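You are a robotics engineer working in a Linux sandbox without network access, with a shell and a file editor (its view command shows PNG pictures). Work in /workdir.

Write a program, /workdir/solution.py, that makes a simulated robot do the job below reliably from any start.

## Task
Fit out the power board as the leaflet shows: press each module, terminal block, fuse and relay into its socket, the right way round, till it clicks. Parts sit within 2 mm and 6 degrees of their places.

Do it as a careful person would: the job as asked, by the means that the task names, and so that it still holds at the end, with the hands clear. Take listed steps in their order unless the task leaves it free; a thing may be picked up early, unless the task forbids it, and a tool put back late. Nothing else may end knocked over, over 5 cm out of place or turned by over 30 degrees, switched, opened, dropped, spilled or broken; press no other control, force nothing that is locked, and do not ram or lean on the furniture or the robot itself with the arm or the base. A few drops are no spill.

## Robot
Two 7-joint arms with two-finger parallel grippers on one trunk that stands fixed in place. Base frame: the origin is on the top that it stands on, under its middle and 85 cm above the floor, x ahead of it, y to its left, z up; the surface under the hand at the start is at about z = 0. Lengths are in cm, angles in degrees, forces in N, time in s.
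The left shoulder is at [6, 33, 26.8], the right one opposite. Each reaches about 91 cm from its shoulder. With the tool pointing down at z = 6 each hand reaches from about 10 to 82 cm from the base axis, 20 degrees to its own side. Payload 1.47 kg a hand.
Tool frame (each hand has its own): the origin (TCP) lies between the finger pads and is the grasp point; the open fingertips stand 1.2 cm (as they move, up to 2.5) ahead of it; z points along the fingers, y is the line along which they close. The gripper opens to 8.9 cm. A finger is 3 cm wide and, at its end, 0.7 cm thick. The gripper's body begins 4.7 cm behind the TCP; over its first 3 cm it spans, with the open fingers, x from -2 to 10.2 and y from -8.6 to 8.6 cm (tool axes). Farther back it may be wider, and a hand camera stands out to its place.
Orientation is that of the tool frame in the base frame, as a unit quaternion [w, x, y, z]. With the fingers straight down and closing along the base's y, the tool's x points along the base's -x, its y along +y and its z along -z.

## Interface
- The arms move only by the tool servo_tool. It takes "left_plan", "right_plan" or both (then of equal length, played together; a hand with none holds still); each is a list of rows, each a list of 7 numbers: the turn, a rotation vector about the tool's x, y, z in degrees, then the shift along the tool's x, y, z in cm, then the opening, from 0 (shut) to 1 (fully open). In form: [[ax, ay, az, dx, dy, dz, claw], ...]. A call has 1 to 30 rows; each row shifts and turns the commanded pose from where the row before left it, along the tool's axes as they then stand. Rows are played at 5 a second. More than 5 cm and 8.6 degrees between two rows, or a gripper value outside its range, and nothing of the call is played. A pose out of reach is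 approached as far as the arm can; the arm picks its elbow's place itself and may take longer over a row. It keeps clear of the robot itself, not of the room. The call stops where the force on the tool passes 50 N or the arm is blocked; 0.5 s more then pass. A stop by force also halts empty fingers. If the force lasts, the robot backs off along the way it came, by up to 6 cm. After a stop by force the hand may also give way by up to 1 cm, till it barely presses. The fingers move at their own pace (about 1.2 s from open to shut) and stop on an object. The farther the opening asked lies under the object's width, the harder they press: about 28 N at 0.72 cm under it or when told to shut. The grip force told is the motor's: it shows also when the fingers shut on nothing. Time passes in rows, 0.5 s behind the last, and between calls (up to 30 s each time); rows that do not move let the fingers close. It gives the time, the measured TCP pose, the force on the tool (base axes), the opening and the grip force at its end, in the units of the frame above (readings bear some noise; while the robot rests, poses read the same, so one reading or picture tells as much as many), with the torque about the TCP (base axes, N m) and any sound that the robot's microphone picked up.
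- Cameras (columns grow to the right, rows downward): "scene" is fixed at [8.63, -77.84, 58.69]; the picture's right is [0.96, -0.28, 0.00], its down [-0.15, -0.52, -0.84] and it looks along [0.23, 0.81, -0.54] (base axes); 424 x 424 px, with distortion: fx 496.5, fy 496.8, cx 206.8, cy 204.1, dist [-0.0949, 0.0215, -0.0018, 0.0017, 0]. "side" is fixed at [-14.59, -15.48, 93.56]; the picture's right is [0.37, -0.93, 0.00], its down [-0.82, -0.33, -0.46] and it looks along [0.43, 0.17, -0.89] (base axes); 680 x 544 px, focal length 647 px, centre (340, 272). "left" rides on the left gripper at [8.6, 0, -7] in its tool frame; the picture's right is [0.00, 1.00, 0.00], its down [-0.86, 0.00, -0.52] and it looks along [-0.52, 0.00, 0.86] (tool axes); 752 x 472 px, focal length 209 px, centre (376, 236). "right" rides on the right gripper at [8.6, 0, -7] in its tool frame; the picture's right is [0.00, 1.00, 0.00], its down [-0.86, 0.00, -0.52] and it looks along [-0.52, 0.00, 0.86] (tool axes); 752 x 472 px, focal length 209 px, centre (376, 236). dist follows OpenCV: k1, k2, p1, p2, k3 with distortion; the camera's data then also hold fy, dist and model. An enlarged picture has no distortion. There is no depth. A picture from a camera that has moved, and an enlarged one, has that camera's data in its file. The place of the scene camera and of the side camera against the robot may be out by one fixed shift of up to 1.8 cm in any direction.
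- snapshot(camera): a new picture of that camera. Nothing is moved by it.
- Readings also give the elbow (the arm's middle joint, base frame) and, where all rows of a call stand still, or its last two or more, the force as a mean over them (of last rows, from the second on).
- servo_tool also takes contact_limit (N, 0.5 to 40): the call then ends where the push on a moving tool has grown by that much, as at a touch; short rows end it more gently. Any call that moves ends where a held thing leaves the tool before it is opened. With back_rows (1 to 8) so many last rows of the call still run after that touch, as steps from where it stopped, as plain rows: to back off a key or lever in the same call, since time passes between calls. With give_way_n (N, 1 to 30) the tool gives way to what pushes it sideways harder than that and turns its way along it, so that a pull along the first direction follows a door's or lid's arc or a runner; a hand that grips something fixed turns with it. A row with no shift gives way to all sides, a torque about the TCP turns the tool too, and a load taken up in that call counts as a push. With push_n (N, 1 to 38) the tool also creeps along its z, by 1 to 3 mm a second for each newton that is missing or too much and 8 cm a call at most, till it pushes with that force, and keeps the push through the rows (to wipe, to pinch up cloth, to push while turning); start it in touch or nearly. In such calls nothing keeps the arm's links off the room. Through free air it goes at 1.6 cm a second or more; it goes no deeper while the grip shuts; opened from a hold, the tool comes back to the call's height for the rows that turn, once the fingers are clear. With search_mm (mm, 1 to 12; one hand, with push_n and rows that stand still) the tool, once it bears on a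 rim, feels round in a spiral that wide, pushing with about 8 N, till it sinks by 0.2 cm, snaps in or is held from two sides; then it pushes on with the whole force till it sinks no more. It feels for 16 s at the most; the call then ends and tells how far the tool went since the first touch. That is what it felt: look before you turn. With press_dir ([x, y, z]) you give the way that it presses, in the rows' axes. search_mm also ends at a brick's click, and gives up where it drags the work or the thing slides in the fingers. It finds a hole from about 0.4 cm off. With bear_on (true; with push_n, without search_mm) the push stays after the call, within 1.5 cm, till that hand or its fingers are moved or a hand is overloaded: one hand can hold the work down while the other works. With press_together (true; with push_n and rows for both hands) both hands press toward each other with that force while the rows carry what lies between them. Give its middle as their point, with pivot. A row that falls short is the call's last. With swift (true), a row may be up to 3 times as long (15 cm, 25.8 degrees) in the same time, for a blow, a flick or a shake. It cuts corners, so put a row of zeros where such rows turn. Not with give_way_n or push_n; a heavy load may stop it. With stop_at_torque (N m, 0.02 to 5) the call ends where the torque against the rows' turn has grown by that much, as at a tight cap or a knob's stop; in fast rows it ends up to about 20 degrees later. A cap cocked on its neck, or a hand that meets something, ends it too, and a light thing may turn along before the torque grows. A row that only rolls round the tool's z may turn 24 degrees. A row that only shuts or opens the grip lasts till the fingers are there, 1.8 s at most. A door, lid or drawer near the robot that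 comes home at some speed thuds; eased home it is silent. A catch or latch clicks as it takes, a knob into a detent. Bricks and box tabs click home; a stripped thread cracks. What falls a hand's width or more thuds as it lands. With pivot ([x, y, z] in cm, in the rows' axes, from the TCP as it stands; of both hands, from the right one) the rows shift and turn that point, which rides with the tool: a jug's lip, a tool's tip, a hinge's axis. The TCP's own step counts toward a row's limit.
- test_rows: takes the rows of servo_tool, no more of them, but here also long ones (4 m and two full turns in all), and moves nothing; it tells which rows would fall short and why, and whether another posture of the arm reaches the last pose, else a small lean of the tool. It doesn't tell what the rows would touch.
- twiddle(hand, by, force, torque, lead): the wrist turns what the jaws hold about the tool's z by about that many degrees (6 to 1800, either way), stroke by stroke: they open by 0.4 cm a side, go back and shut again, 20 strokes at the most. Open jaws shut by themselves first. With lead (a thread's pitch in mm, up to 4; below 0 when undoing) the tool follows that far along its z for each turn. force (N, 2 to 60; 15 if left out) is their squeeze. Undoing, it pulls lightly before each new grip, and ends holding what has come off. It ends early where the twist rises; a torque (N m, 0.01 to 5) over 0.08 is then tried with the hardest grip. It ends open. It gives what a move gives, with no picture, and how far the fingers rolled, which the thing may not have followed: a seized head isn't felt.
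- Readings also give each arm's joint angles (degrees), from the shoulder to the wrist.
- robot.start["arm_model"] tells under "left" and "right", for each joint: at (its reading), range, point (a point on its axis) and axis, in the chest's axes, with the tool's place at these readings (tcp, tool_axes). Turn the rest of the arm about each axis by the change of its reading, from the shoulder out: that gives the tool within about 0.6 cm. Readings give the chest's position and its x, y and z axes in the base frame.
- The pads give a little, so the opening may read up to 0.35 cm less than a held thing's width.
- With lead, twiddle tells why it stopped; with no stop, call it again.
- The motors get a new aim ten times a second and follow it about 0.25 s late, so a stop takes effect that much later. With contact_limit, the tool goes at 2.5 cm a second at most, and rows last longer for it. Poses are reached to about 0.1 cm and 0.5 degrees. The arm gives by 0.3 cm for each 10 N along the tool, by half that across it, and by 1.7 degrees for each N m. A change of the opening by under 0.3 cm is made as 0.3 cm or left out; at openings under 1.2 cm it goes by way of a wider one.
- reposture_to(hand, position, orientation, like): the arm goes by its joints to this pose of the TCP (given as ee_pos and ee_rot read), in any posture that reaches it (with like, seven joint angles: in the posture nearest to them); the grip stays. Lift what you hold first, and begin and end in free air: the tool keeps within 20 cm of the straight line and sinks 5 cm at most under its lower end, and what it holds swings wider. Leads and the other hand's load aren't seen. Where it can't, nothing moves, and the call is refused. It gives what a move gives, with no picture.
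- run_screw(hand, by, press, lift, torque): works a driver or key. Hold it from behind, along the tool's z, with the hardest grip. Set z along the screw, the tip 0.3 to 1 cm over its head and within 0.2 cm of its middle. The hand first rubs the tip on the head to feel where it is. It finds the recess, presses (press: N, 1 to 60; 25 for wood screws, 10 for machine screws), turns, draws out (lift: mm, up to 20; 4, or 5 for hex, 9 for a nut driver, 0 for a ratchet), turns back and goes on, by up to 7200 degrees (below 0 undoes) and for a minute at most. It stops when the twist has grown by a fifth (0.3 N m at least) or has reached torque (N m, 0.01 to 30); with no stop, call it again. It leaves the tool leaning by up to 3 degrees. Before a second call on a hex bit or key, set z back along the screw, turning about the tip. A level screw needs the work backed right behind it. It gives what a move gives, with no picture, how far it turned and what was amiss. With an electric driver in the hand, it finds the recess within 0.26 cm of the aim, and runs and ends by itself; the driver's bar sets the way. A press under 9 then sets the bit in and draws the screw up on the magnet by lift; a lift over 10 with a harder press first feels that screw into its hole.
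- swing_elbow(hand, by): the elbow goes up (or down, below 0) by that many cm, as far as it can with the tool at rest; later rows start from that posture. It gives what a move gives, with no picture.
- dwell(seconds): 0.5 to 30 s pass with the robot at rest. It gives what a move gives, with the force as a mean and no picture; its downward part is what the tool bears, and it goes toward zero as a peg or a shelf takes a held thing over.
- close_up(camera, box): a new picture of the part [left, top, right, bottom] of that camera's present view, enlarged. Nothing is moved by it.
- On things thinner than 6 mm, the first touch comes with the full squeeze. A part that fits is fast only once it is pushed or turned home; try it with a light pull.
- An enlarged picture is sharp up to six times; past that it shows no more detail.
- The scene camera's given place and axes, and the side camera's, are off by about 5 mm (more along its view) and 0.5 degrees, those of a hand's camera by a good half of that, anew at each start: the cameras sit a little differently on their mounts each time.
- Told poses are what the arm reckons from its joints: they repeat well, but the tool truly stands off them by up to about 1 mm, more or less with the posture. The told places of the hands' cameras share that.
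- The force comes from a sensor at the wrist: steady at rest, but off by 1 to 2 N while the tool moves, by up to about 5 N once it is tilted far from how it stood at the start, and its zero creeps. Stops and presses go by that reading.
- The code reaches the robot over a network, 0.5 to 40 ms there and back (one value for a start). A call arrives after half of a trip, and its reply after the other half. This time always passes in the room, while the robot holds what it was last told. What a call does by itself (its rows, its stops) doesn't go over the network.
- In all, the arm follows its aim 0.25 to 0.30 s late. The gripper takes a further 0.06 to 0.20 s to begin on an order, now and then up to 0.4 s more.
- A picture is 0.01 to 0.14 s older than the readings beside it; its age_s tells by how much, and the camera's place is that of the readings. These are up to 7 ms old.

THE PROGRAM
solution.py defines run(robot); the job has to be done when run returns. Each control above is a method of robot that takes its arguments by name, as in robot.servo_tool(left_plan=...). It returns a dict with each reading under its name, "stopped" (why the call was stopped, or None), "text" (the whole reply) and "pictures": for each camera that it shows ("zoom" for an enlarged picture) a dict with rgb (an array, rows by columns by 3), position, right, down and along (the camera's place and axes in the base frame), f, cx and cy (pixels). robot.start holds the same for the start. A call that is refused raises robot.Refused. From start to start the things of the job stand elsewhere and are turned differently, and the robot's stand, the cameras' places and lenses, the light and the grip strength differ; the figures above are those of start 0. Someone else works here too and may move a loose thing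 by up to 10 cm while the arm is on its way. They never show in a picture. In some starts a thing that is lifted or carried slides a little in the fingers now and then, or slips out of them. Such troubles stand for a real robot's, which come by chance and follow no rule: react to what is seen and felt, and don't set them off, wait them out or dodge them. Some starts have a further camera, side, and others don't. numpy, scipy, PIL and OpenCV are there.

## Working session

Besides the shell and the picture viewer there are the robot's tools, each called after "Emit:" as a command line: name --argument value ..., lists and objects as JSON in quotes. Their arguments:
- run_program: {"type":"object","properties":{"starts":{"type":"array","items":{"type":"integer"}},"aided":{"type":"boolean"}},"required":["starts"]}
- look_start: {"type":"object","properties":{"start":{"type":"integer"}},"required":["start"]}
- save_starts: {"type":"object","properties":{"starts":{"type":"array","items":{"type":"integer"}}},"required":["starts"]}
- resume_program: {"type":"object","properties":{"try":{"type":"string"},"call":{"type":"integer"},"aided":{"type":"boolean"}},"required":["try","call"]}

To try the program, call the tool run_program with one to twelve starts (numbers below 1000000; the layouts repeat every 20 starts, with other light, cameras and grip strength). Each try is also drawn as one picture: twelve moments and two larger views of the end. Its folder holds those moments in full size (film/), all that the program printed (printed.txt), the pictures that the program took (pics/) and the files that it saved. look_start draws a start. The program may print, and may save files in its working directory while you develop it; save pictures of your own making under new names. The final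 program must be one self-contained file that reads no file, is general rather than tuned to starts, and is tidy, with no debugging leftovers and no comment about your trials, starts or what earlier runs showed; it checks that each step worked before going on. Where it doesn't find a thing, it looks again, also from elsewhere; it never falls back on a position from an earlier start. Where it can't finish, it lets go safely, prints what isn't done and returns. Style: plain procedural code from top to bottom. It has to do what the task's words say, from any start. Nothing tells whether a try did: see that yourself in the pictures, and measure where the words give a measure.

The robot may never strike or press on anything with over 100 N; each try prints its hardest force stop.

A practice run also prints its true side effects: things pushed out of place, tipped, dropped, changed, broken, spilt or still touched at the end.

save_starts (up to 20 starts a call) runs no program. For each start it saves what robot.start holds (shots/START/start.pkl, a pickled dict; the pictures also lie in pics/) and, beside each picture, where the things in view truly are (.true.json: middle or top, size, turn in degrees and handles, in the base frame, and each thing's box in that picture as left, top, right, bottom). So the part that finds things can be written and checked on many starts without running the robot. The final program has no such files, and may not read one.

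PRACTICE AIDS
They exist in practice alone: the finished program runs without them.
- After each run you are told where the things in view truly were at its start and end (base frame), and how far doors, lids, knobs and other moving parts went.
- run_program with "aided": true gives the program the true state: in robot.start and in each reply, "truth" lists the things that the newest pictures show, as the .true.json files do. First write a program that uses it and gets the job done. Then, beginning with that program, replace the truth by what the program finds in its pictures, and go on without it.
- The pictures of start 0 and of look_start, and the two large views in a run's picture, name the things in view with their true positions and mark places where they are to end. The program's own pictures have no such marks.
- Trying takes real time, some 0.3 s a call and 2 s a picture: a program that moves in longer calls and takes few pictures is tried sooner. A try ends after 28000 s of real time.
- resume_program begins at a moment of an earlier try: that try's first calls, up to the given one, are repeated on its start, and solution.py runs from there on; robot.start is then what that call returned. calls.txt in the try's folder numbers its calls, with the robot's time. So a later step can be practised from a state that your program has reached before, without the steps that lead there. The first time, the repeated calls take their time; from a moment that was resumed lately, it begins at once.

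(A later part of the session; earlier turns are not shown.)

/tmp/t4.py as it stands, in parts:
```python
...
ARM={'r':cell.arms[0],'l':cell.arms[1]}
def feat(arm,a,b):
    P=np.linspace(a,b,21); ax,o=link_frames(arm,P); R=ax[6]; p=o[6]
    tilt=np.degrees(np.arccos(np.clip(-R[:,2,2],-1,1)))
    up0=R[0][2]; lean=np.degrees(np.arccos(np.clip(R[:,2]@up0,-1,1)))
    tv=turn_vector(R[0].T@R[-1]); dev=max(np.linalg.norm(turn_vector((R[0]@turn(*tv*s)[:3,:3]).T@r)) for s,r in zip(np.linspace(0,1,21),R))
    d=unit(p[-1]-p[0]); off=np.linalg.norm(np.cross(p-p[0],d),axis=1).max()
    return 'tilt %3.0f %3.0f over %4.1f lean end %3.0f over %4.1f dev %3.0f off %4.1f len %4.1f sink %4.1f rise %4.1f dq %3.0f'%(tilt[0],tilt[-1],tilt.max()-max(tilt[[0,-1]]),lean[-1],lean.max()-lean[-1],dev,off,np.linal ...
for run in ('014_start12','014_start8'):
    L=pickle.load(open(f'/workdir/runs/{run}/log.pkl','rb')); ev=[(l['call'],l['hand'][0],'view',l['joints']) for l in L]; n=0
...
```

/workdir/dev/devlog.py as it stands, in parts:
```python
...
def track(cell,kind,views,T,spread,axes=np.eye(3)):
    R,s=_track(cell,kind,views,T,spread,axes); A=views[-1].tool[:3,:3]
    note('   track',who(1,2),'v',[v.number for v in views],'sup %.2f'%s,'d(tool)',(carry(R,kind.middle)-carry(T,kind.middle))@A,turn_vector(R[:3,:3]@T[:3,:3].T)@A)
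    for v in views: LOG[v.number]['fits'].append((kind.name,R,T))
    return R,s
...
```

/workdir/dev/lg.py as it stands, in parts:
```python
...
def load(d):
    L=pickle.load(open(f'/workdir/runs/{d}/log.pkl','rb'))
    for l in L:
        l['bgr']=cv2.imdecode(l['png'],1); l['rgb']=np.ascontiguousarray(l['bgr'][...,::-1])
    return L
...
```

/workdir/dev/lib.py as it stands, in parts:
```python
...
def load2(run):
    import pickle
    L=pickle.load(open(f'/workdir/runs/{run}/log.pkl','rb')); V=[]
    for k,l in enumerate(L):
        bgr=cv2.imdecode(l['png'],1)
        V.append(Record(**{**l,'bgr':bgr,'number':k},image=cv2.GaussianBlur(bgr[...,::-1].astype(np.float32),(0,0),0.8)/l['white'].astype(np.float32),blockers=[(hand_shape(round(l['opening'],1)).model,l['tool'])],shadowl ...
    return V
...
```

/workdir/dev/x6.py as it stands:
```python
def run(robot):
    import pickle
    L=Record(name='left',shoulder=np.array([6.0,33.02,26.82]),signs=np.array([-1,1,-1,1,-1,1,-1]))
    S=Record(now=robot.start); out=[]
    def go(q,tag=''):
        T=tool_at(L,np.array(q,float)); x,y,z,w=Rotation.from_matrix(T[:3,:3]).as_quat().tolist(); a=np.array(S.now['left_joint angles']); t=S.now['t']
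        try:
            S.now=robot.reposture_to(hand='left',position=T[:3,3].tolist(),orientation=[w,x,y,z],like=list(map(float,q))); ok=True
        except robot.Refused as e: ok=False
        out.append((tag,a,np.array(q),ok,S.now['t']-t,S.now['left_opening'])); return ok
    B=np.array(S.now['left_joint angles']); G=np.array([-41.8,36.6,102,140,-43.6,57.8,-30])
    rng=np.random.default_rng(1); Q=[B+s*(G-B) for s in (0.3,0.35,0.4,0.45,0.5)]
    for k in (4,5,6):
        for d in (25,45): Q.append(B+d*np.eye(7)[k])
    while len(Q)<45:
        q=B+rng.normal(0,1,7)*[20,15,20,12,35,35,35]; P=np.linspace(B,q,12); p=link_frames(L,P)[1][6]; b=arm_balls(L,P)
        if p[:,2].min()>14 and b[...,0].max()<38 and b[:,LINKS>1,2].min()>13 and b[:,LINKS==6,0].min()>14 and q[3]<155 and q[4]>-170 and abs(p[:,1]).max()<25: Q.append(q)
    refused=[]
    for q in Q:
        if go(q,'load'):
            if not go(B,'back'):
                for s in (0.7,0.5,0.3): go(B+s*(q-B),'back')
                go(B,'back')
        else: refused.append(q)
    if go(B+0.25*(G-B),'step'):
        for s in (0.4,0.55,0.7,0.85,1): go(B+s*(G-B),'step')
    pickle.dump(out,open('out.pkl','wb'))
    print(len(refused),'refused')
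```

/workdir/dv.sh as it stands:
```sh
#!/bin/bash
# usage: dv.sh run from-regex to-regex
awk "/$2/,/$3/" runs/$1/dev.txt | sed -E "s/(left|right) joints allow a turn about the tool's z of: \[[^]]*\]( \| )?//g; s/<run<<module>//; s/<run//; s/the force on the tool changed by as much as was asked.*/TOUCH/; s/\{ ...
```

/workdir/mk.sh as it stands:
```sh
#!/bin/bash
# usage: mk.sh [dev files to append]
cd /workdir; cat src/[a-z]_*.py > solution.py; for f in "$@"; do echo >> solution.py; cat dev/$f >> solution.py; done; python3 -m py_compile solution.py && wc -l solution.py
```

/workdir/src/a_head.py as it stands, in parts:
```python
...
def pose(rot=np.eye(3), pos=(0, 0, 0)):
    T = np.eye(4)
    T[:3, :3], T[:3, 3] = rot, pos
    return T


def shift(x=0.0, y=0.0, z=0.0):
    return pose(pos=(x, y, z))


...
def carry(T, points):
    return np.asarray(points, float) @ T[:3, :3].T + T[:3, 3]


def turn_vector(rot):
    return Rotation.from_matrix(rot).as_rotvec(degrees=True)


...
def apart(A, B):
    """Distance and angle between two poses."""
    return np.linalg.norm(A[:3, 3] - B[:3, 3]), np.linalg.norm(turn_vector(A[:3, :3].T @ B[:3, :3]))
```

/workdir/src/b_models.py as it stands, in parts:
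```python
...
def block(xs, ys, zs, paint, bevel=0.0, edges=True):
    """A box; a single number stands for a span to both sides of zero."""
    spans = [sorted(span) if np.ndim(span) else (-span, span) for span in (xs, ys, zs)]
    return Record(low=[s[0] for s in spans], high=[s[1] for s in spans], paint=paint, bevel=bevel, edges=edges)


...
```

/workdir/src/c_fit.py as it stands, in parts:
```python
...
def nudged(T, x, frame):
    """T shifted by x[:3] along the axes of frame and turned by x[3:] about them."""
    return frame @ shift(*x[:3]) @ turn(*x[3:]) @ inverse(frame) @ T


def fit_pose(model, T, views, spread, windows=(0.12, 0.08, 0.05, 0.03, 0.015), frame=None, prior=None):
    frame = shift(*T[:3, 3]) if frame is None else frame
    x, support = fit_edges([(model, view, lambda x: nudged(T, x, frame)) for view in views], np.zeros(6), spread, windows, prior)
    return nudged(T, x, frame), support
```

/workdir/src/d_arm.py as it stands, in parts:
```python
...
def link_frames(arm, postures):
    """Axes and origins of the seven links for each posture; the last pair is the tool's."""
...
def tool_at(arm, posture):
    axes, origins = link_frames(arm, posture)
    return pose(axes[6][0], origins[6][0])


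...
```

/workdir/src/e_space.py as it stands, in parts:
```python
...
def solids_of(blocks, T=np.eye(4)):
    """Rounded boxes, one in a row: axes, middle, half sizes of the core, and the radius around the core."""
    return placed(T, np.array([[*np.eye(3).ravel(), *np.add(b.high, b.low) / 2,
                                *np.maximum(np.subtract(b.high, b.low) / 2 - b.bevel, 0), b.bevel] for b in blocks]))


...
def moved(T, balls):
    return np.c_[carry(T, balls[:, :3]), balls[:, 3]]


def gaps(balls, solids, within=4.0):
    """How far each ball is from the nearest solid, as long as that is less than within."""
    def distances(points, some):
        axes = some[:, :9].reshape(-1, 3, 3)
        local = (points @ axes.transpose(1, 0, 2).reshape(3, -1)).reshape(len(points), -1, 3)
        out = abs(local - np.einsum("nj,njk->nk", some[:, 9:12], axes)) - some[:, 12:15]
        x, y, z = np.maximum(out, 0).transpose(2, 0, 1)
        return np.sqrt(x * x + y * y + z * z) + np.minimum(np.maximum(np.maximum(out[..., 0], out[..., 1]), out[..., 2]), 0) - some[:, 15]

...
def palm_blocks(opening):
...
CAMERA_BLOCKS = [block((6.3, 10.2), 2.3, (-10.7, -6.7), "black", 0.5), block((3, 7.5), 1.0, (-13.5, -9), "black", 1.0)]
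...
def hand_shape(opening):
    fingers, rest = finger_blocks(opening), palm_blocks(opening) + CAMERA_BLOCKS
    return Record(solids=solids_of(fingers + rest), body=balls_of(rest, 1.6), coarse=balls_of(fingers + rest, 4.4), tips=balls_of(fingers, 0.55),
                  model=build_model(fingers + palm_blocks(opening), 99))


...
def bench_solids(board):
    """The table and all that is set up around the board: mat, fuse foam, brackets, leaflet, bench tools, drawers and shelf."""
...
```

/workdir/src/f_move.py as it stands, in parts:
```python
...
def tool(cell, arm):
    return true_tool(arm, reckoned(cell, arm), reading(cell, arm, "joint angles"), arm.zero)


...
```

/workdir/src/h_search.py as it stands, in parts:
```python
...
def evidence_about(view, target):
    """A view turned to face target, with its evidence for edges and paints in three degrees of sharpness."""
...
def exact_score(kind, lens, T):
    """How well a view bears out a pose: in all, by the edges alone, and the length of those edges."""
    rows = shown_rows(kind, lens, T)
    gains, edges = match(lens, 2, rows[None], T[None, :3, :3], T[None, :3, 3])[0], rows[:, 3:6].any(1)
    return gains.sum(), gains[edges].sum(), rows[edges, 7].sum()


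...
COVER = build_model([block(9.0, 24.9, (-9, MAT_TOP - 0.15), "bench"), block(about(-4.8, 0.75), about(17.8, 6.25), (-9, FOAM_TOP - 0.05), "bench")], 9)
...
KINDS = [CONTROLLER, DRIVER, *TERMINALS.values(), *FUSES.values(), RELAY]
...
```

```bash
cd /workdir && cat > /tmp/t5.py <<'E'
s=open('/tmp/t4.py').read(); exec(s[:s.index("for run in")])
out=pickle.load(open('/workdir/runs/016_start8/out.pkl','rb')); arm=ARM['l']
for tag,a,b,ok,dt,w in out:
    if tag=='back' and ok: continue
    P=np.linspace(a,b,60); ax,o=link_frames(arm,P); R=ax[6]; p=o[6]
    X=carry(tool_at(arm,a),(0,0,2.8)); loc=np.einsum('nj,njk->nk',X-p,R)
    g=gaps(np.c_[loc,np.zeros(len(loc))],solids_of(palm_blocks(0.5)+CAMERA_BLOCKS),20); k=g.argmin()
    print(tag[:4],'ok ' if ok else 'REF',(b-a).round().astype(int),'dt %.1f/%.1f'%(dt,.9+abs(b-a).max()/52),'gap %.1f'%g[k],loc[k].round(1),'end',loc[-1].round(0))
E
python3 /tmp/t5.py | sed 's/  */ /g'
```

```text
load ok [ -8 13 13 2 25 26 -25] dt 1.5/1.4 gap 1.0 [-0.9 5.7 -2.4] end [-1. 6. -3.]
load REF [ -8 15 14 2 30 31 -29] dt 0.0/1.5 gap 1.1 [-1. 5.8 -2.4] end [-1. 7. -4.]
load REF [ -9 17 17 2 34 35 -33] dt 0.0/1.6 gap 1.1 [-1. 5.8 -2.3] end [-0. 7. -4.]
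load REF [-10 19 19 3 38 40 -37] dt 0.0/1.7 gap 1.1 [-1. 5.8 -2.3] end [ 0. 8. -5.]
load REF [-12 21 21 3 42 44 -41] dt 0.0/1.7 gap 1.1 [-1. 5.8 -2.3] end [ 1. 8. -5.]
load ok [ 1 0 -1 0 25 0 0] dt 1.4/1.4 gap 4.0 [-1.3 1. 2.8] end [-8. 4. 2.]
load ok [ 0 0 0 0 45 0 0] dt 1.8/1.8 gap 4.0 [-1.3 0.9 2.8] end [-14. 5. -0.]
load ok [-2 -1 2 0 1 25 -1] dt 1.2/1.4 gap 3.0 [2.3 3. 1.5] end [ 7. 9. -3.]
load ok [-4 0 4 0 1 45 -1] dt 1.6/1.8 gap 3.0 [2.2 2.9 1.5] end [ 10. 14. -11.]
load ok [-1 0 1 0 0 0 25] dt 1.2/1.4 gap 4.0 [0.1 0. 2.7] end [0. 0. 3.]
load ok [-1 0 1 0 1 0 44] dt 1.6/1.8 gap 4.0 [-0. 0.1 2.8] end [-0. 0. 3.]
load ok [ 6 12 7 -15 33 16 -20] dt 1.4/1.5 gap 3.8 [-1.9 2. 2.5] end [-17. 15. -5.]
load ok [ 13 -8 -32 2 4 -43 -23] dt 1.8/1.7 gap 4.1 [-0. 0. 2.8] end [-11. -6. 14.]
load ok [ -2 -14 -2 2 2 -18 19] dt 1.2/1.3 gap 4.1 [-0. -0. 2.8] end [-0. -5. 7.]
load ok [ 17 0 -24 -4 1 10 -33] dt 1.5/1.5 gap 4.1 [0. 0. 2.8] end [10. 7. 2.]
load ok [ 25 -5 -17 9 10 31 -13] dt 1.3/1.5 gap 1.3 [ 2.3 2.2 -0.4] end [ 4. 3. -2.]
load ok [-30 -2 -9 10 7 -57 -42] dt 2.2/2.0 gap 4.1 [ 0. -0. 2.8] end [-11. -8. 17.]
load REF [ 17 10 -12 0 16 16 30] dt 0.0/1.5 gap 2.0 [-3. 1.9 -0.2] end [-4. 1. -2.]
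load REF [ 5 -3 -16 -4 -33 0 -40] dt 0.0/1.7 gap 4.1 [-0. -0. 2.8] end [ 11. -14. 3.]
load REF [-12 -2 -1 1 -1 6 -59] dt 0.0/2.0 gap 4.1 [0.2 0.1 2.8] end [11. -6. 2.]
load REF [ 22 3 11 -13 64 71 -38] dt 0.0/2.3 gap 3.2 [-1.9 3.3 1.7] end [-13. 14. 2.]
load ok [ -5 -5 2 -3 27 -11 -5] dt 1.4/1.4 gap 4.1 [-0. -0. 2.8] end [-11. 6. 4.]
load ok [ 8 -6 -40 5 9 -49 27] dt 1.7/1.8 gap 4.1 [-0. -0. 2.8] end [ -3. -10. 18.]
load ok [-12 -23 12 -4 11 -12 -2] dt 1.2/1.3 gap 4.1 [-0. -0. 2.8] end [-4. 3. 5.]
load REF [ -5 -13 13 -21 -36 1 -47] dt 0.0/1.8 gap 4.1 [-0. -0. 2.8] end [15. -3. 5.]
load REF [ 0 -1 19 -11 -22 12 -86] dt 0.0/2.5 gap 3.4 [-0.6 2.6 2.2] end [9. 5. 1.]
load ok [ 16 -7 -5 6 -32 15 7] dt 1.3/1.5 gap 3.1 [ 2.1 -2.8 1.7] end [ 3. -5. 1.]
load ok [ -3 -21 0 -20 49 -3 -22] dt 1.7/1.8 gap 4.1 [0. 0. 2.8] end [-19. 31. -6.]
load ok [-11 3 14 0 -28 -20 32] dt 1.4/1.5 gap 4.0 [ 0. -0.5 2.8] end [ 7. -14. 0.]
load REF [ 0 18 15 -15 17 26 74] dt 0.0/2.3 gap 3.3 [-2.4 2.1 1.9] end [-16. -11. -5.]
load ok [ -4 1 -3 7 11 -12 35] dt 1.9/1.6 gap 4.1 [-0. -0.1 2.8] end [ 3. -4. 4.]
load REF [-5 2 38 1 49 62 2] dt 0.0/2.1 gap 2.3 [-2.6 2.5 0.6] end [-10. 0. -1.]
load ok [ 2 4 13 -7 -7 18 34] dt 1.4/1.6 gap 3.0 [-2.5 2.1 1.5] end [-9. 4. -1.]
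load ok [ 5 38 0 12 46 -5 -30] dt 1.8/1.8 gap 2.7 [-3. -2.3 0.9] end [ -5. -10. -9.]
load ok [-24 2 23 3 6 -13 20] dt 1.2/1.4 gap 3.9 [-0.8 -2.4 2.7] end [-1. -7. 2.]
load ok [-30 15 26 10 9 -2 7] dt 1.4/1.5 gap 2.8 [ 0.7 -3.1 1.4] end [ 1. -6. 1.]
load REF [ -5 11 14 5 60 27 -10] dt 0.0/2.0 gap 2.7 [-2.9 2.2 0.9] end [-7. 3. -3.]
load REF [-7 10 3 5 20 1 39] dt 0.0/1.7 gap 2.5 [-1.9 -0.5 1.2] end [-2. -1. 1.]
load ok [-12 -16 -11 -5 -20 -50 -16] dt 1.8/1.9 gap 4.1 [-0. 0. 2.8] end [ 0. -19. 13.]
load REF [ -7 -22 14 3 -19 31 -30] dt 0.0/1.5 gap 3.1 [10. -4.1 -4.5] end [10. -5. -5.]
load REF [-16 -34 39 -13 58 55 11] dt 0.0/2.0 gap 3.6 [-1. 2.7 2.3] end [-17. 6. -8.]
load ok [ -9 -16 18 7 41 5 -44] dt 1.9/1.8 gap 3.6 [-2.7 1.3 2.1] end [-5. 4. -1.]
load ok [ 6 1 -20 6 60 -45 -2] dt 1.9/2.1 gap 4.1 [-0. -0. 2.8] end [-27. -3. -1.]
load REF [ -8 4 1 15 54 -14 132] dt 0.0/3.4 gap 3.6 [-1.4 -2.7 2.4] end [ 6. -5. 2.]
load ok [ 1 4 -17 5 48 -47 -7] dt 2.0/1.8 gap 4.1 [0. 0. 2.8] end [-24. -2. 2.]
step ok [ -4 12 9 1 19 22 -19] dt 1.2/1.3 gap 1.0 [-0.9 5.8 -2.4] end [-1. 6. -2.]
step ok [ -7 7 10 1 14 14 -14] dt 1.0/1.2 gap 2.1 [1.4 2. 0.9] end [1. 2. 1.]
step ok [ -6 7 9 1 14 14 -14] dt 1.0/1.2 gap 3.1 [2.1 0.1 1.7] end [ 3. -0. 2.]
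step ok [ -5 8 8 1 12 15 -12] dt 1.1/1.2 gap 3.6 [ 1.9 -1.3 2.4] end [ 3. -2. 2.]
step ok [ -4 7 7 1 11 14 -12] dt 1.0/1.2 gap 4.0 [ 1.2 -2.1 2.8] end [ 2. -5. 3.]
step ok [ -4 7 6 1 12 14 -12] dt 1.0/1.2 gap 4.1 [ 0.1 -0.2 2.8] end [ 1. -7. 3.]
```

```bash
cd /workdir && cat > /tmp/t5.py <<'E'
s=open('/tmp/t4.py').read(); exec(s[:s.index("for run in")])
out=pickle.load(open('/workdir/runs/016_start8/out.pkl','rb')); arm=ARM['l']
bench=bench_solids(shift(27.8,-3,2.08)); rows=[]
for tag,a,b,ok,dt,w in out:
    if tag!='load': continue
    P=np.linspace(a,b,40); ax,o=link_frames(arm,P); R=ax[6]; p=o[6]
    hb=hand_shape(.5).coarse; g=min(gaps(moved(pose(r,x),hb),bench,30).min() for r,x in zip(R,p))
    F=p+R[:,:,2]*2.8
    rows.append((ok,'ok ' if ok else 'REF',p[-1].round(),'rot %3.0f'%np.linalg.norm(turn_vector(R[0].T@R[-1])),'bench %.1f'%g,'xaxis',R[-1][:,0].round(1),feat(arm,a,b)))
for r in sorted(rows,key=lambda r:r[0]): print(*r[1:])
E
python3 /tmp/t5.py | sed 's/  */ /g; s/ rise.*//'
```

```text
REF [ 33. -10. 17.] rot 16 bench 8.7 xaxis [-0.6 -0.8 0.3] tilt 33 42 over 0.3 lean end 11 over 0.0 dev 4 off 1.2 len 9.2 sink 0.0
REF [ 34. -10. 16.] rot 17 bench 7.9 xaxis [-0.5 -0.8 0.3] tilt 33 41 over 1.2 lean end 11 over 0.0 dev 5 off 1.5 len 9.7 sink 0.0
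REF [ 35. -10. 16.] rot 19 bench 7.1 xaxis [-0.5 -0.8 0.3] tilt 33 39 over 2.5 lean end 11 over 0.2 dev 6 off 2.0 len 10.1 sink 0.0
REF [35. -9. 16.] rot 20 bench 6.5 xaxis [-0.5 -0.8 0.2] tilt 33 38 over 4.3 lean end 11 over 0.4 dev 7 off 2.5 len 10.3 sink 0.0
REF [ 29. -10. 16.] rot 48 bench 10.5 xaxis [ 0.1 -0.8 0.6] tilt 33 40 over 0.0 lean end 25 over 0.0 dev 1 off 0.8 len 6.4 sink 0.0
REF [37. 9. 18.] rot 63 bench 5.7 xaxis [-0.9 0. -0.4] tilt 33 27 over 0.0 lean end 43 over 0.0 dev 2 off 0.6 len 16.9 sink 0.4
REF [37. 3. 17.] rot 51 bench 5.7 xaxis [-0.9 -0.2 -0.3] tilt 33 34 over 0.0 lean end 37 over 0.0 dev 2 off 0.5 len 12.4 sink 0.0
REF [ 30. -19. 30.] rot 42 bench 11.7 xaxis [-0.3 -0.9 0.1] tilt 33 53 over 4.5 lean end 28 over 1.2 dev 15 off 3.0 len 19.2 sink 0.0
REF [34. -8. 30.] rot 102 bench 11.7 xaxis [-0.5 0.4 -0.7] tilt 33 45 over 0.0 lean end 70 over 0.0 dev 4 off 0.9 len 14.7 sink 0.0
REF [ 24. -13. 22.] rot 125 bench 11.7 xaxis [-0.2 0.7 -0.7] tilt 33 42 over 0.0 lean end 68 over 0.0 dev 2 off 0.4 len 9.7 sink 0.0
REF [ 31. -20. 29.] rot 91 bench 11.7 xaxis [ 0.7 -0.2 0.7] tilt 33 57 over 0.0 lean end 58 over 0.0 dev 5 off 1.3 len 19.8 sink 0.0
REF [ 26. -15. 19.] rot 46 bench 11.7 xaxis [-0.1 -0.9 0.4] tilt 33 50 over 0.1 lean end 18 over 0.0 dev 6 off 1.4 len 11.0 sink 0.0
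REF [ 31. -12. 18.] rot 50 bench 11.4 xaxis [ 0.1 -0.8 0.6] tilt 33 40 over 3.3 lean end 22 over 0.0 dev 6 off 2.1 len 9.5 sink 0.0
REF [27. -6. 18.] rot 69 bench 11.5 xaxis [ 0.5 -0.7 0.6] tilt 33 42 over 0.0 lean end 45 over 0.0 dev 1 off 0.4 len 2.2 sink 0.1
REF [38. -2. 19.] rot 78 bench 5.6 xaxis [-0.6 -0.1 -0.8] tilt 33 56 over 0.0 lean end 70 over 0.0 dev 2 off 1.7 len 11.5 sink 1.0
REF [ 34. -20. 26.] rot 67 bench 11.7 xaxis [-0.1 -0.9 0.4] tilt 33 74 over 0.0 lean end 42 over 0.0 dev 6 off 2.1 len 19.5 sink 0.0
REF [28. -8. 23.] rot 167 bench 11.7 xaxis [ 0.5 0.5 -0.7] tilt 33 58 over 0.0 lean end 90 over 0.0 dev 179 off 3.0 len 6.7 sink 0.0
ok [ 32. -10. 17.] rot 14 bench 9.7 xaxis [-0.6 -0.8 0.3] tilt 33 42 over 0.0 lean end 11 over 0.0 dev 3 off 0.8 len 8.3 sink 0.0
ok [ 28. -10. 23.] rot 25 bench 11.7 xaxis [-0.3 -0.7 0.6] tilt 33 46 over 0.0 lean end 19 over 0.0 dev 0 off 0.5 len 8.2 sink 0.0
ok [ 30. -14. 28.] rot 45 bench 11.7 xaxis [-0.1 -0.6 0.8] tilt 33 55 over 0.0 lean end 33 over 0.0 dev 0 off 1.4 len 14.4 sink 0.0
ok [38. -4. 18.] rot 25 bench 5.3 xaxis [-0.6 -0.8 0.1] tilt 33 45 over 0.0 lean end 21 over 0.0 dev 0 off 0.6 len 11.1 sink 0.2
ok [46. -3. 22.] rot 45 bench -0.3 xaxis [-0.4 -0.9 0. ] tilt 33 60 over 0.0 lean end 38 over 0.0 dev 0 off 2.0 len 19.7 sink 0.2
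ok [27. -4. 18.] rot 25 bench 11.7 xaxis [-0.3 -0.8 0.5] tilt 34 33 over 0.0 lean end 14 over 0.0 dev 0 off 0.0 len 0.1 sink 0.0
ok [27. -4. 18.] rot 45 bench 11.7 xaxis [ 0.1 -0.8 0.5] tilt 33 33 over 0.0 lean end 24 over 0.0 dev 0 off 0.0 len 0.1 sink 0.0
ok [ 29. -22. 33.] rot 27 bench 11.7 xaxis [-0.6 -0.5 0.6] tilt 33 60 over 0.0 lean end 27 over 0.0 dev 2 off 1.2 len 23.3 sink 0.0
ok [20. 4. 29.] rot 29 bench 11.7 xaxis [-0.7 -0.3 0.6] tilt 33 47 over 0.0 lean end 19 over 0.0 dev 4 off 1.0 len 15.7 sink 0.0
ok [22. -1. 21.] rot 19 bench 11.7 xaxis [-0.4 -0.8 0.4] tilt 33 28 over 0.0 lean end 14 over 0.0 dev 0 off 0.1 len 6.0 sink 0.0
ok [37. -4. 22.] rot 33 bench 8.1 xaxis [-0.9 -0.5 -0.1] tilt 34 43 over 0.0 lean end 30 over 0.0 dev 1 off 0.4 len 11.3 sink 0.0
ok [32. -5. 16.] rot 28 bench 9.7 xaxis [-0.7 -0.8 0. ] tilt 33 45 over 0.0 lean end 27 over 0.0 dev 1 off 0.9 len 5.6 sink 0.1
ok [22. 10. 30.] rot 40 bench 11.7 xaxis [-0.6 -0.2 0.8] tilt 33 63 over 0.0 lean end 35 over 0.0 dev 9 off 2.9 len 19.3 sink 0.0
ok [ 26. -11. 28.] rot 22 bench 11.7 xaxis [-0.5 -0.6 0.6] tilt 33 50 over 0.0 lean end 21 over 0.0 dev 1 off 0.4 len 12.2 sink 0.0
ok [23. 7. 32.] rot 64 bench 11.7 xaxis [ 0.3 -0.6 0.7] tilt 33 57 over 0.0 lean end 57 over 0.0 dev 4 off 1.6 len 18.3 sink 0.0
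ok [25. -7. 22.] rot 10 bench 11.7 xaxis [-0.7 -0.7 0.2] tilt 33 34 over 0.7 lean end 10 over 0.0 dev 1 off 1.0 len 5.5 sink 0.0
ok [28. 0. 14.] rot 38 bench 8.2 xaxis [-0.9 -0.4 -0.2] tilt 33 34 over 0.0 lean end 32 over 0.0 dev 2 off 1.0 len 5.9 sink 0.0
ok [ 29. -20. 50.] rot 44 bench 11.8 xaxis [-0.8 -0.5 0.4] tilt 33 76 over 0.0 lean end 44 over 0.0 dev 2 off 3.4 len 35.8 sink 0.0
ok [19. 8. 15.] rot 30 bench 9.3 xaxis [-0.5 -0.8 0.3] tilt 34 16 over 0.0 lean end 30 over 0.0 dev 3 off 1.3 len 14.3 sink 0.0
ok [22. -2. 18.] rot 55 bench 11.3 xaxis [ 0.2 -0.8 0.6] tilt 33 37 over 0.0 lean end 40 over 0.0 dev 0 off 0.4 len 5.0 sink 0.3
ok [ 26. -14. 21.] rot 21 bench 11.7 xaxis [-0.4 -0.7 0.5] tilt 33 45 over 0.0 lean end 13 over 0.0 dev 2 off 0.6 len 10.1 sink 0.0
ok [ 14. -12. 17.] rot 54 bench 10.5 xaxis [ 0. -0.5 0.9] tilt 33 63 over 0.0 lean end 54 over 0.0 dev 3 off 1.0 len 14.6 sink 0.7
ok [20. -3. 18.] rot 33 bench 11.3 xaxis [-0.2 -0.8 0.6] tilt 33 36 over 0.0 lean end 29 over 0.0 dev 0 off 0.5 len 6.7 sink 0.5
ok [21. -2. 16.] rot 33 bench 9.1 xaxis [-0.2 -0.7 0.6] tilt 33 40 over 0.0 lean end 30 over 0.0 dev 1 off 1.5 len 6.2 sink 0.7
ok [21. 14. 27.] rot 34 bench 11.7 xaxis [-0.8 -0.5 0.3] tilt 33 20 over 0.0 lean end 23 over 0.0 dev 3 off 1.0 len 20.7 sink 0.0
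ok [ 25. -12. 18.] rot 24 bench 11.7 xaxis [-0.9 -0.5 0.1] tilt 33 42 over 0.0 lean end 21 over 0.0 dev 2 off 1.0 len 7.8 sink 0.0
ok [29. -7. 42.] rot 78 bench 11.7 xaxis [0.2 0. 1. ] tilt 33 91 over 0.0 lean end 76 over 0.0 dev 8 off 5.2 len 24.9 sink 0.0
ok [27. -5. 40.] rot 68 bench 11.7 xaxis [ 0. -0.1 1. ] tilt 33 86 over 0.0 lean end 68 over 0.0 dev 8 off 4.3 len 22.2 sink 0.0
```

```bash
cd /workdir && cat > /tmp/t6.py <<'E'
s=open('/tmp/t4.py').read(); exec(s[:s.index("for run in")])
out=pickle.load(open('/workdir/runs/016_start8/out.pkl','rb')); arm=ARM['l']
D=[(a,b,ok) for tag,a,b,ok,dt,w in out if tag=='load']; ok=np.array([d[2] for d in D])
def sep(F):
    # F: cases x features ; best threshold accuracy (high = ok or low = ok)
    o=np.argsort(F,0); lab=ok[o]; c=np.cumsum(~lab,0)+(lab.sum(0)-np.cumsum(lab,0)); return np.maximum(c.max(0),len(ok)-c.min(0))
FR=[link_frames(arm,np.linspace(a,b,25)) for a,b,_ in D]
g=np.array(list(itertools.product(*[np.arange(-30,31,2.)]*3)))
F=np.array([(o[6][:,2,None]+ax[6][:,2]@g.T).min(0) for ax,o in FR]); s=sep(F); print('tool point low',s.max(),'of',len(ok),g[s.argmax()])
# static world point against the hand
sol=solids_of(palm_blocks(0.5)+CAMERA_BLOCKS+[block(4.5,4.5,(-30,-15),None,4)])
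T0=tool_at(arm,D[0][0]); g=np.array(list(itertools.product(*[np.arange(-10,11,1.)]*3))); W=carry(T0,g)
F=np.array([np.min([gaps(np.c_[(W-p)@r,np.zeros(len(W))],sol,30) for r,p in zip(ax[6],o[6])],0) for ax,o in FR]); s=sep(F); print('static',s.max(),g[s.argmax()],ok.sum())
Q=np.array([np.r_[b,abs(b-a),b[4]+b[6],b[4]-b[6]] for a,b,_ in D]); print(sep(Q))
for a,b,k in D:
    if not k: print(b.round())
E
python3 /tmp/t6.py
```

```text
tool point low 36 of 45 [-24.  10.  -8.]
static 39 [ -5. -10.  -2.] 28
[31 33 35 31 31 35 35 29 31 30 31 32 30 35 34 32]
[-25.   9.  73. 136. -99.   1.  23.]
[-27.  11.  76. 137. -94.   5.  19.]
[-28.  13.  78. 137. -90.  10.  15.]
[-29.  16.  80. 137. -86.  14.  11.]
[   1.    5.   45.  135. -113.  -13.   83.]
[ -11.   -8.   41.  131. -161.  -30.   13.]
[ -28.   -7.   57.  136. -129.  -24.   -6.]
[  6.  -3.  69. 122. -64.  41.  15.]
[ -21.  -19.   70.  113. -164.  -28.    5.]
[ -16.   -6.   76.  124. -150.  -18.  -34.]
[ -16.   12.   72.  120. -112.   -4.  127.]
[-20.  -3.  95. 135. -81.  32.  55.]
[-21.   5.  72. 140. -68.  -3.  42.]
[ -23.    4.   61.  139. -107.  -29.   91.]
[ -25.  -28.   74.  138. -146.    1.   22.]
[-34. -40.  98. 121. -69.  25.  62.]
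[-25.  -1.  59. 149. -74. -44. 184.]
```

```bash
cd /workdir && python3 - <<'E'
import pickle,numpy as np
out=pickle.load(open('/workdir/runs/016_start8/out.pkl','rb'))
Q=[b.round(1).tolist() for tag,a,b,ok,dt,w in out if tag=='load' and not ok and b[6]<170]
open('dev/x6.py','w').write('''def run(robot):
    L=Record(name='left',shoulder=np.array([6.0,33.02,26.82]),signs=np.array([-1,1,-1,1,-1,1,-1]))
    S=Record(now=robot.start)
    def go(q,like=True):
        T=tool_at(L,np.array(q,float)); x,y,z,w=Rotation.from_matrix(T[:3,:3]).as_quat().tolist(); a=np.array(S.now['left_joint angles']); t=S.now['t']
        try: S.now=robot.reposture_to(hand='left',position=T[:3,3].tolist(),orientation=[w,x,y,z],**({'like':list(map(float,q))} if like else {}))
        except robot.Refused as e: return 'R'
        return '%%.1f/%%.1f(%%d)'%%(S.now['t']-t,.9+abs(q-a).max()/52,abs(np.array(S.now['left_joint angles'])-q).max())
    B=np.array(S.now['left_joint angles']); Q=np.array(%s)
    def sweep(tag,Q):
        res=[]
        for q in Q:
            res.append(go(q))
            if res[-1]!='R' and go(B)=='R':
                for s in (0.75,0.5,0.25,0): go(B+s*(q-B))
        print(tag,*res)
    sweep('loaded again',Q)
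    sweep('jittered',Q[:8]+np.random.default_rng(0).normal(0,1.5,(8,7)))
    S.now=robot.servo_tool(left_plan=[[0,0,0,0,0,0,0]]); sweep('shut again',Q[:8])
    S.now=robot.servo_tool(left_plan=[[0,0,0,0,0,0,0.3]]); S.now=robot.dwell(seconds=1); sweep('empty',Q)
'''%Q)
E
./mk.sh x6.py
```

```text
1938 solution.py
```

Emit:
resume_program --try "014_start8" --call 469 --aided true

```text
start 8: the program ran to its end; ended at 668 s after 68 calls; force stops 0; side effects: none; picture: runs/017_start8/film.png
truly, at the start (base frame, cm): plug-in relay middle [37.3, 26.2, 1.8], turned -55.0 degrees; plug-in relay middle [34.3, 11.1, 2.7], turned -27.0 degrees; red blade fuse middle [25.2, 15.2, 1.1], turned -76.0 degrees; blue blade fuse middle [17.5, 12.1, 0.2], turned -74.0 degrees; yellow blade fuse middle [19.5, 27.5, 0.2], turned 154.0 degrees; small terminal block middle [24.0, -27.0, 1.9], turned -103.0 degrees; large terminal block middle [21.4, -20.3, 1.9], turned -72.0 degrees; driver module middle [33.8, -25.7, 1.9], turned 41.0 degrees; controller module middle [31.2, -17.8, 1.6], turned -96.0 degrees; power board leaflet middle [48.0, -1.0, 13.3], turned -90.0 degrees; fifth-lowest-row far-left drawer middle [66.9, 20.8, 26.2], slid to 0.0 (shut 0.0, open 11.8); relays drawer middle [66.9, 20.8, 30.7], slid to 0.0 (shut 0.0, open 11.8); fourth-lowest-row far-left drawer middle [66.9, 20.8, 21.7], slid to 0.0 (shut 0.0, open 11.8); battery holder middle [64.6, 19.5, 15.4], turned -88.0 degrees; boards drawer middle [66.8, 17.9, 35.0], slid to 0.0 (shut 0.0, open 11.8); battery pack middle [29.1, 36.2, 4.6], turned -90.0 degrees
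truly, at the end (base frame, cm): plug-in relay middle [37.3, 26.2, 1.8], turned -55.0 degrees; plug-in relay middle [34.3, 11.1, 2.7], turned -27.0 degrees; red blade fuse middle [27.1, 4.0, 3.3], turned -90.0 degrees; blue blade fuse middle [-4.2, -17.7, 0.9], turned -159.0 degrees; yellow blade fuse middle [19.5, 27.5, 0.2], turned 154.0 degrees; small terminal block middle [23.5, 2.5, 3.2], turned -91.0 degrees; large terminal block middle [23.5, -4.3, 3.2], turned -90.0 degrees; driver module middle [31.1, -6.1, 3.3], turned -90.0 degrees; controller module middle [29.3, -10.3, 3.0], turned -90.0 degrees; power board middle [27.9, -3.1, 2.1], turned -90.0 degrees; grey project board middle [27.8, -3.0, 1.0], turned -90.0 degrees; power board leaflet middle [48.0, -1.0, 13.3], turned -90.0 degrees; parts cabinet middle [67.9, 0.0, 19.9], turned -90.0 degrees; battery pack middle [29.1, 36.2, 4.6], turned -90.0 degrees
truly, parts that move: fifth-lowest-row far-left drawer slides from 0 (shut) to 118 (open) mm: 0 at the start, 0 to 0 on the way, 0 at the end; relays drawer slides from 0 (shut) to 118 (open) mm: 0 at the start, 0 to 0 on the way, 0 at the end; fourth-lowest-row far-left drawer slides from 0 (shut) to 118 (open) mm: 0 at the start, 0 to 0 on the way, 0 at the end; boards drawer slides from 0 (shut) to 118 (open) mm: 0 at the start, 0 to 0 on the way, 0 at the end; second-lowest-row far-left drawer slides from 0 (shut) to 118 (open) mm: 0 at the start, 0 to 0 on the way, 0 at the end; servo horn turns from -92 (shut) to 92 (open) degrees: -0 at the start, -0 to -0 on the way, -0 at the end
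loaded again R R R R R R R R R R R R R R R R
jittered R R R R R 3.2/1.6(1) R R
shut again R R R R R R R R
empty 1.4/1.5(1) 1.4/1.6(2) 1.6/1.7(1) 1.6/1.7(1) 1.3/1.5(0) 1.6/1.7(1) 1.9/2.0(0) 2.1/2.3(3) 1.7/1.8(2) 2.5/2.5(1) 2.2/2.3(1) 2.0/2.1(4) 2.1/2.0(4) 1.5/1.7(4) 1.5/1.5(4) 1.9/2.0(0)
```

```bash
cd /workdir && cat > /tmp/t7.py <<'E'
s=open('/tmp/t6.py').read(); exec(s[:s.index("g=np.array")])
sol=solids_of(palm_blocks(0.5)+CAMERA_BLOCKS); F=[];names=[]
for ax,o in FR:
    X=o[6][0]+ax[6][0][:,2]*2.8; row=[];names=[]
    def add(n,W):
        loc=np.einsum('nj,njk->nk',W-o[6],ax[6]); row.append(gaps(np.c_[loc,np.zeros(len(loc))],sol,30).min()); names.append(n)
        for k in range(3): row.extend([loc[:,k].min(),loc[:,k].max()]); names.extend([n+' min%d'%k,n+' max%d'%k])
    for k in range(6): add('link%d'%k,o[k]+ax[k]@((X-o[k][0])@ax[k][0]))
    add('static',X+0*o[6]); add('trans',o[6]+X-o[6][0])
    for k in range(3):
        z=ax[6][:,2,k]; row.extend([z.min(),z.max(),(z-z[0]).min()-min(0,z[-1]-z[0]),(z-z[0]).max()-max(0,z[-1]-z[0])]); names.extend(['up%d'%k]*4)
    F.append(row)
s=sep(np.array(F))
for k in np.argsort(-s)[:5]: print(names[k],s[k])
E
python3 /tmp/t7.py
```

```text
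up1 38
link0 37
link4 max0 36
up2 36
link3 max1 35
```

```bash
cd /workdir
./dv.sh 014_start12 '===== blue' 'PLAN plan_handover right' 150 | grep -E "pose_in|PLAN|put_down|grasp"
```

```text
 pose_in blue blade fuse [118, 119] [17.52 14.34 0.21] tilt 87 score 12.9 merit 0.40 lead 4.0
PLAN plan_direct none 0.8s
PLAN plan_handover none 0.7s
PLAN plan_any_grip right ax1 w1.86/2.4 f0.54 tip [-0.27 0. 1.45] z [-1. 0. -0.05] cost -15.7 0.6s
#518 t700.4 grasp<pick_up<fit_once r cl3 [16.44 13.82 2.7 ] F [ 0.6 0.3 -0.2] w 2.35 g 0.0 
#519 t702.5 grasp<pick_up<fit_once r cl2 [16.43 13.8 2.48] F [0.3 0. 0.4] w 2.35 g 0.5 stopped in row 8 (right hand): TOUCH
#520 t703.7 set_fingers<grasp<pick_up r [16.44 13.81 2.49] F [ 0.8 -0.2 0.4] w 1.92 g 21.0 
#525 t708.6 travel<visit<put_down r [26.72 23.07 10.82] q [ 72 32 -3 94 2 55 -107] 
#526 t711.9 put_down<fit_once<fit r cl4 [26.67 23.15 4.22] F [ 0.6 0.1 -0.2] w 1.92 g 21.1 
#527 t715.0 put_down<fit_once<fit r cl2 [26.66 23.11 3.35] F [0.7 0. 0. ] w 1.92 g 21.2 stopped in row 13 (right hand): TOUCH
#528 t716.2 set_fingers<open_and_leave<put_down r [26.66 23.11 3.35] F [ 0.6 0.1 -0.1] w 3.13 g 0.1 
#529 t720.0 open_and_leave<put_down<fit_once r cl10 [26.64 23.14 11.36] F [ 0.7 -0.2 -0.5] w 3.13 g 0.1 
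 pose_in blue blade fuse [123, 124] [27.82 23.15 1.09] tilt 87 score 12.1 merit 0.38 lead 4.6
PLAN plan_direct none 0.8s
PLAN plan_handover none 0.8s
PLAN plan_any_grip right ax1 w1.86/3.1 f0.43 tip [-0.04 0. -0.24] z [ 0.98 0. -0.19] cost -9.2 0.7s
#544 t740.2 grasp<pick_up<fit_once r cl3 [27.9 23.08 3.82] F [0.5 0. 0.1] w 3.13 g 0.1 
#545 t742.7 grasp<pick_up<fit_once r cl2 [28.07 23.07 3.46] F [ 0.5 -0.5 0.6] w 3.13 g 0.0 stopped in row 9 (right hand): TOUCH
#546 t744.6 set_fingers<grasp<pick_up r [27.96 23.08 3.52] F [ 0.7 -0.1 0. ] w 1.92 g 21.6 
#551 t749.9 travel<visit<put_down r [28.19 22.85 11.09] q [ 73 34 -3 90 -7 59 108] 
#552 t753.1 put_down<fit_once<fit r cl4 [28.16 22.78 4.26] F [ 0.9 -0.3 -0.1] w 1.92 g 21.8 
#553 t756.5 put_down<fit_once<fit r cl2 [28.17 22.75 3.53] F [ 0.6 -0.3 0.5] w 1.92 g 21.6 stopped in row 14 (right hand): TOUCH
#554 t757.6 set_fingers<open_and_leave<put_down r [28.17 22.74 3.52] F [ 0.5 -0.1 0. ] w 3.13 g 0.1 
#555 t761.5 open_and_leave<put_down<fit_once r cl10 [27.27 23.45 11.48] F [ 0.5 -0.2 -0.2] w 3.13 g 0.0 
 pose_in blue blade fuse [128, 129] [27.95 23.05 1.07] tilt 87 score 12.3 merit 0.37 lead 4.7
PLAN plan_direct none 0.7s
PLAN plan_handover none 0.7s
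PLAN plan_any_grip right ax1 w1.86/3.1 f0.61 tip [-0.23 0. 0.61] z [-1. 0. -0.05] cost -15.4 0.6s
#571 t783.8 grasp<pick_up<fit_once r cl3 [27.6 23.2 3.63] F [ 0.8 0. -0.2] w 3.13 g 0.0 
#572 t786.1 grasp<pick_up<fit_once r cl2 [27.65 23.17 3.3 ] F [0.8 0. 0.4] w 3.13 g 0.0 stopped in row 9 (right hand): TOUCH
#573 t787.4 set_fingers<grasp<pick_up r [27.65 23.17 3.34] F [ 0.7 -0.2 0.8] w 1.92 g 27.7 
#578 t792.4 travel<visit<put_down r [27.7 23.33 10.89] q [ 61 33 9 92 -6 56 -44] 
#579 t795.6 put_down<fit_once<fit r cl4 [27.7 23.35 4.17] F [ 0.8 -0.3 -0.3] w 1.92 g 28.1 
#580 t798.8 put_down<fit_once<fit r cl2 [27.66 23.32 3.32] F [ 0.7 -0.2 0.4] w 1.92 g 28.1 stopped in row 13 (right hand): TOUCH
#581 t800.0 set_fingers<open_and_leave<put_down r [27.66 23.32 3.31] F [ 0.7 -0.1 0. ] w 3.13 g 0.1 
#582 t803.7 open_and_leave<put_down<fit_once r cl10 [27.7 23.32 11.38] F [ 0.8 -0.4 -0.4] w 3.13 g 0.1 
 pose_in blue blade fuse [133, 134] [27.89 23.12 1.11] tilt 87 score 12.4 merit 0.38 lead 4.8
PLAN plan_direct none 0.9s
PLAN plan_handover right ax1 w1.86/3.1 f0.28 tip [ 0.15 0. -1.04] z [ 1. 0. -0.05] cost -13.2 2.3s 
```

```bash
cd /workdir && cat > dev/t_hold.py <<'E'
import sys; exec(open('/workdir/dev/lib.py').read())
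import pickle,time
K={k.name:k for k in KINDS}; cell=Record(random=np.random.default_rng(0)); rng=np.random.default_rng(1)
res={}
for run in sys.argv[1:]:
  V=load2(run)
  for v in V:
    if 'check_hold' not in v.caller or not v.fits: continue
    name,R,T0=v.fits[0]; kind=K[name]; v.shadowless=True; v.blockers.append((COVER,v.board))
    lens=evidence_about(v,carry(R,kind.middle)); a,b=exact_score(kind,lens,R),exact_score(kind,lens,T0)
    true=R if a[1]>b[1]-0.05 else fit_pose(kind.model,T0,[v],(.02,.02,.02,.3,.3,.3))[0]
    A=v.tool[:3,:3]; g=-A[2]*[1,0,1]
    for trial in range(3):
        x=np.zeros(6)
        if trial: x=np.r_[-g*rng.uniform(.1,.9)+rng.normal(0,.05,3)*[1,0,1],0,rng.normal(0,3),0]
        prior=nudged(true,x,pose(A,carry(true,kind.middle)))
        T,m=seen_in_hand(cell,kind,v,prior) if 'seen_in_hand' in globals() else track(cell,kind,[v],prior,(0.2,0.03,0.3,0.4,6,0.4),A)
        d=(T[:3,3]-true[:3,3])@A; ang=apart(T,true)[1]
        res.setdefault((name.split()[-2 if 'module' in name else -1],trial>0),[]).append((*abs(d),ang,m))
        if abs(d).max()>(.25 if trial else .1): print(run[-7:],v.number,name,'x',x[[0,2,4]].round(2),'err',d.round(2),'%.0f'%ang,'m %.2f'%m)
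for k,r in sorted(res.items()):
    r=np.array(r); print(k,len(r),'med',np.median(r,0).round(2),'p90',np.percentile(r[:,:4],90,0).round(2),'min merit %.2f'%r[:,4].min())
E
export OMP_NUM_THREADS=1 OPENBLAS_NUM_THREADS=1; time python3 dev/t_hold.py 014_start12 014_start8
```

```text
start12 49 driver module x [-0.03 -0.83 -0.29] err [ 0.13  0.01 -0.28] 4 m 0.27
start12 50 driver module x [ 0.05 -0.85 -0.94] err [ 0.19  0.01 -0.29] 1 m 0.28
start12 52 driver module x [-0.02 -0.64 -1.34] err [ 0.15  0.01 -0.27] 3 m 0.31
start12 62 large terminal block x [0. 0. 0.] err [0.49 0.   1.18] 6 m 0.05
start12 68 large terminal block x [-0.1  -0.23 -1.52] err [-0.29  0.01  0.28] 17 m 0.21
start12 69 large terminal block x [0. 0. 0.] err [0.47 0.01 1.24] 4 m 0.01
start12 76 large terminal block x [ 0.11 -0.63  2.1 ] err [ 0.34 -0.02  0.64] 9 m 0.10
start12 76 large terminal block x [ 0.15 -0.29 -0.38] err [ 0.39 -0.01  0.59] 10 m 0.08
start12 93 small terminal block x [-0.   -0.96  1.26] err [ 0.08 -0.   -0.34] 9 m 0.27
start12 93 small terminal block x [-0.07 -0.15 -3.38] err [ 0.37 -0.02  0.86] 4 m 0.18
start12 107 red blade fuse x [ 0.76 -0.27  0.12] err [ 0.25 -0.01 -0.32] 3 m 0.26
start12 113 red blade fuse x [ 0.04 -0.82  0.4 ] err [ 0.19  0.   -0.31] 4 m 0.28
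start12 114 red blade fuse x [-0.01 -0.6   0.41] err [ 0.17 -0.   -0.26] 2 m 0.39
start12 142 blue blade fuse x [ 0.25 -0.51  2.24] err [ 0.28  0.01 -0.37] 1 m 0.26
start12 143 blue blade fuse x [ 0.32 -0.75  1.62] err [ 0.36  0.01 -0.5 ] 2 m 0.29
start12 145 blue blade fuse x [ 0.   -0.91  2.23] err [ 0.19 -0.   -0.33] 5 m 0.33
start12 154 yellow blade fuse x [ 0.68 -0.43 -3.54] err [ 0.23  0.   -0.25] 5 m 0.36
start12 158 yellow blade fuse x [ 0.27 -0.32  1.27] err [ 0.29 -0.01 -0.31] 1 m 0.28
start12 159 yellow blade fuse x [ 0.38 -0.6  -0.58] err [ 0.38  0.   -0.6 ] 1 m 0.18
start12 159 yellow blade fuse x [ 0.31 -0.47 -3.38] err [ 0.3   0.   -0.47] 3 m 0.27
_start8 33 driver module x [-0.02 -0.9  -2.11] err [ 0.17 -0.01 -0.35] 6 m 0.06
_start8 36 driver module x [-0.08 -0.86  0.39] err [ 0.17  0.01 -0.33] 5 m 0.24
_start8 64 small terminal block x [0. 0. 0.] err [0.12 0.01 0.8 ] 8 m 0.09
_start8 64 small terminal block x [ 0.08 -0.45 -1.72] err [ 0.35 -0.01  0.61] 6 m 0.09
_start8 64 small terminal block x [-0.06 -0.7   1.6 ] err [ 0.32 -0.01  0.68] 2 m 0.10
_start8 77 red blade fuse x [-0.3  -0.21  2.86] err [-0.27 -0.    0.24] 5 m 0.33
_start8 83 red blade fuse x [-0.02 -0.89 -6.45] err [ 0.2  -0.   -0.42] 7 m 0.24
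_start8 102 blue blade fuse x [ 0.49 -0.36  3.05] err [ 0.28  0.02 -0.29] 1 m 0.25
_start8 103 blue blade fuse x [ 0.52 -0.39  0.25] err [ 0.41  0.02 -0.4 ] 1 m 0.25
('block', False) 27 med [0.   0.   0.   0.22 0.32] p90 [0.06 0.01 0.33 2.06] min merit 0.01
('block', True) 54 med [0.1  0.   0.1  3.48 0.27] p90 [0.28 0.02 0.32 9.31] min merit 0.03
('controller', False) 8 med [0.   0.   0.   0.04 0.31] p90 [0.   0.   0.   0.08] min merit 0.25
('controller', True) 16 med [0.04 0.   0.04 0.34 0.31] p90 [0.09 0.   0.1  0.73] min merit 0.24
('driver', False) 8 med [0.   0.   0.   0.04 0.23] p90 [0.   0.   0.   0.09] min merit 0.13
('driver', True) 16 med [0.09 0.01 0.17 1.77 0.24] p90 [0.17 0.01 0.31 5.54] min merit 0.06
('fuse', False) 33 med [0.   0.   0.   0.11 0.37] p90 [0.   0.   0.   0.29] min merit 0.25
('fuse', True) 66 med [0.11 0.   0.15 2.16 0.35] p90 [0.27 0.02 0.32 5.44] min merit 0.18
('relay', False) 8 med [0.01 0.   0.01 0.04 0.38] p90 [0.01 0.   0.01 0.11] min merit 0.29
('relay', True) 16 med [0.02 0.   0.01 0.19 0.37] p90 [0.07 0.01 0.06 0.98] min merit 0.21
real	0m38.311s
user	0m36.507s
sys	0m1.977s
```

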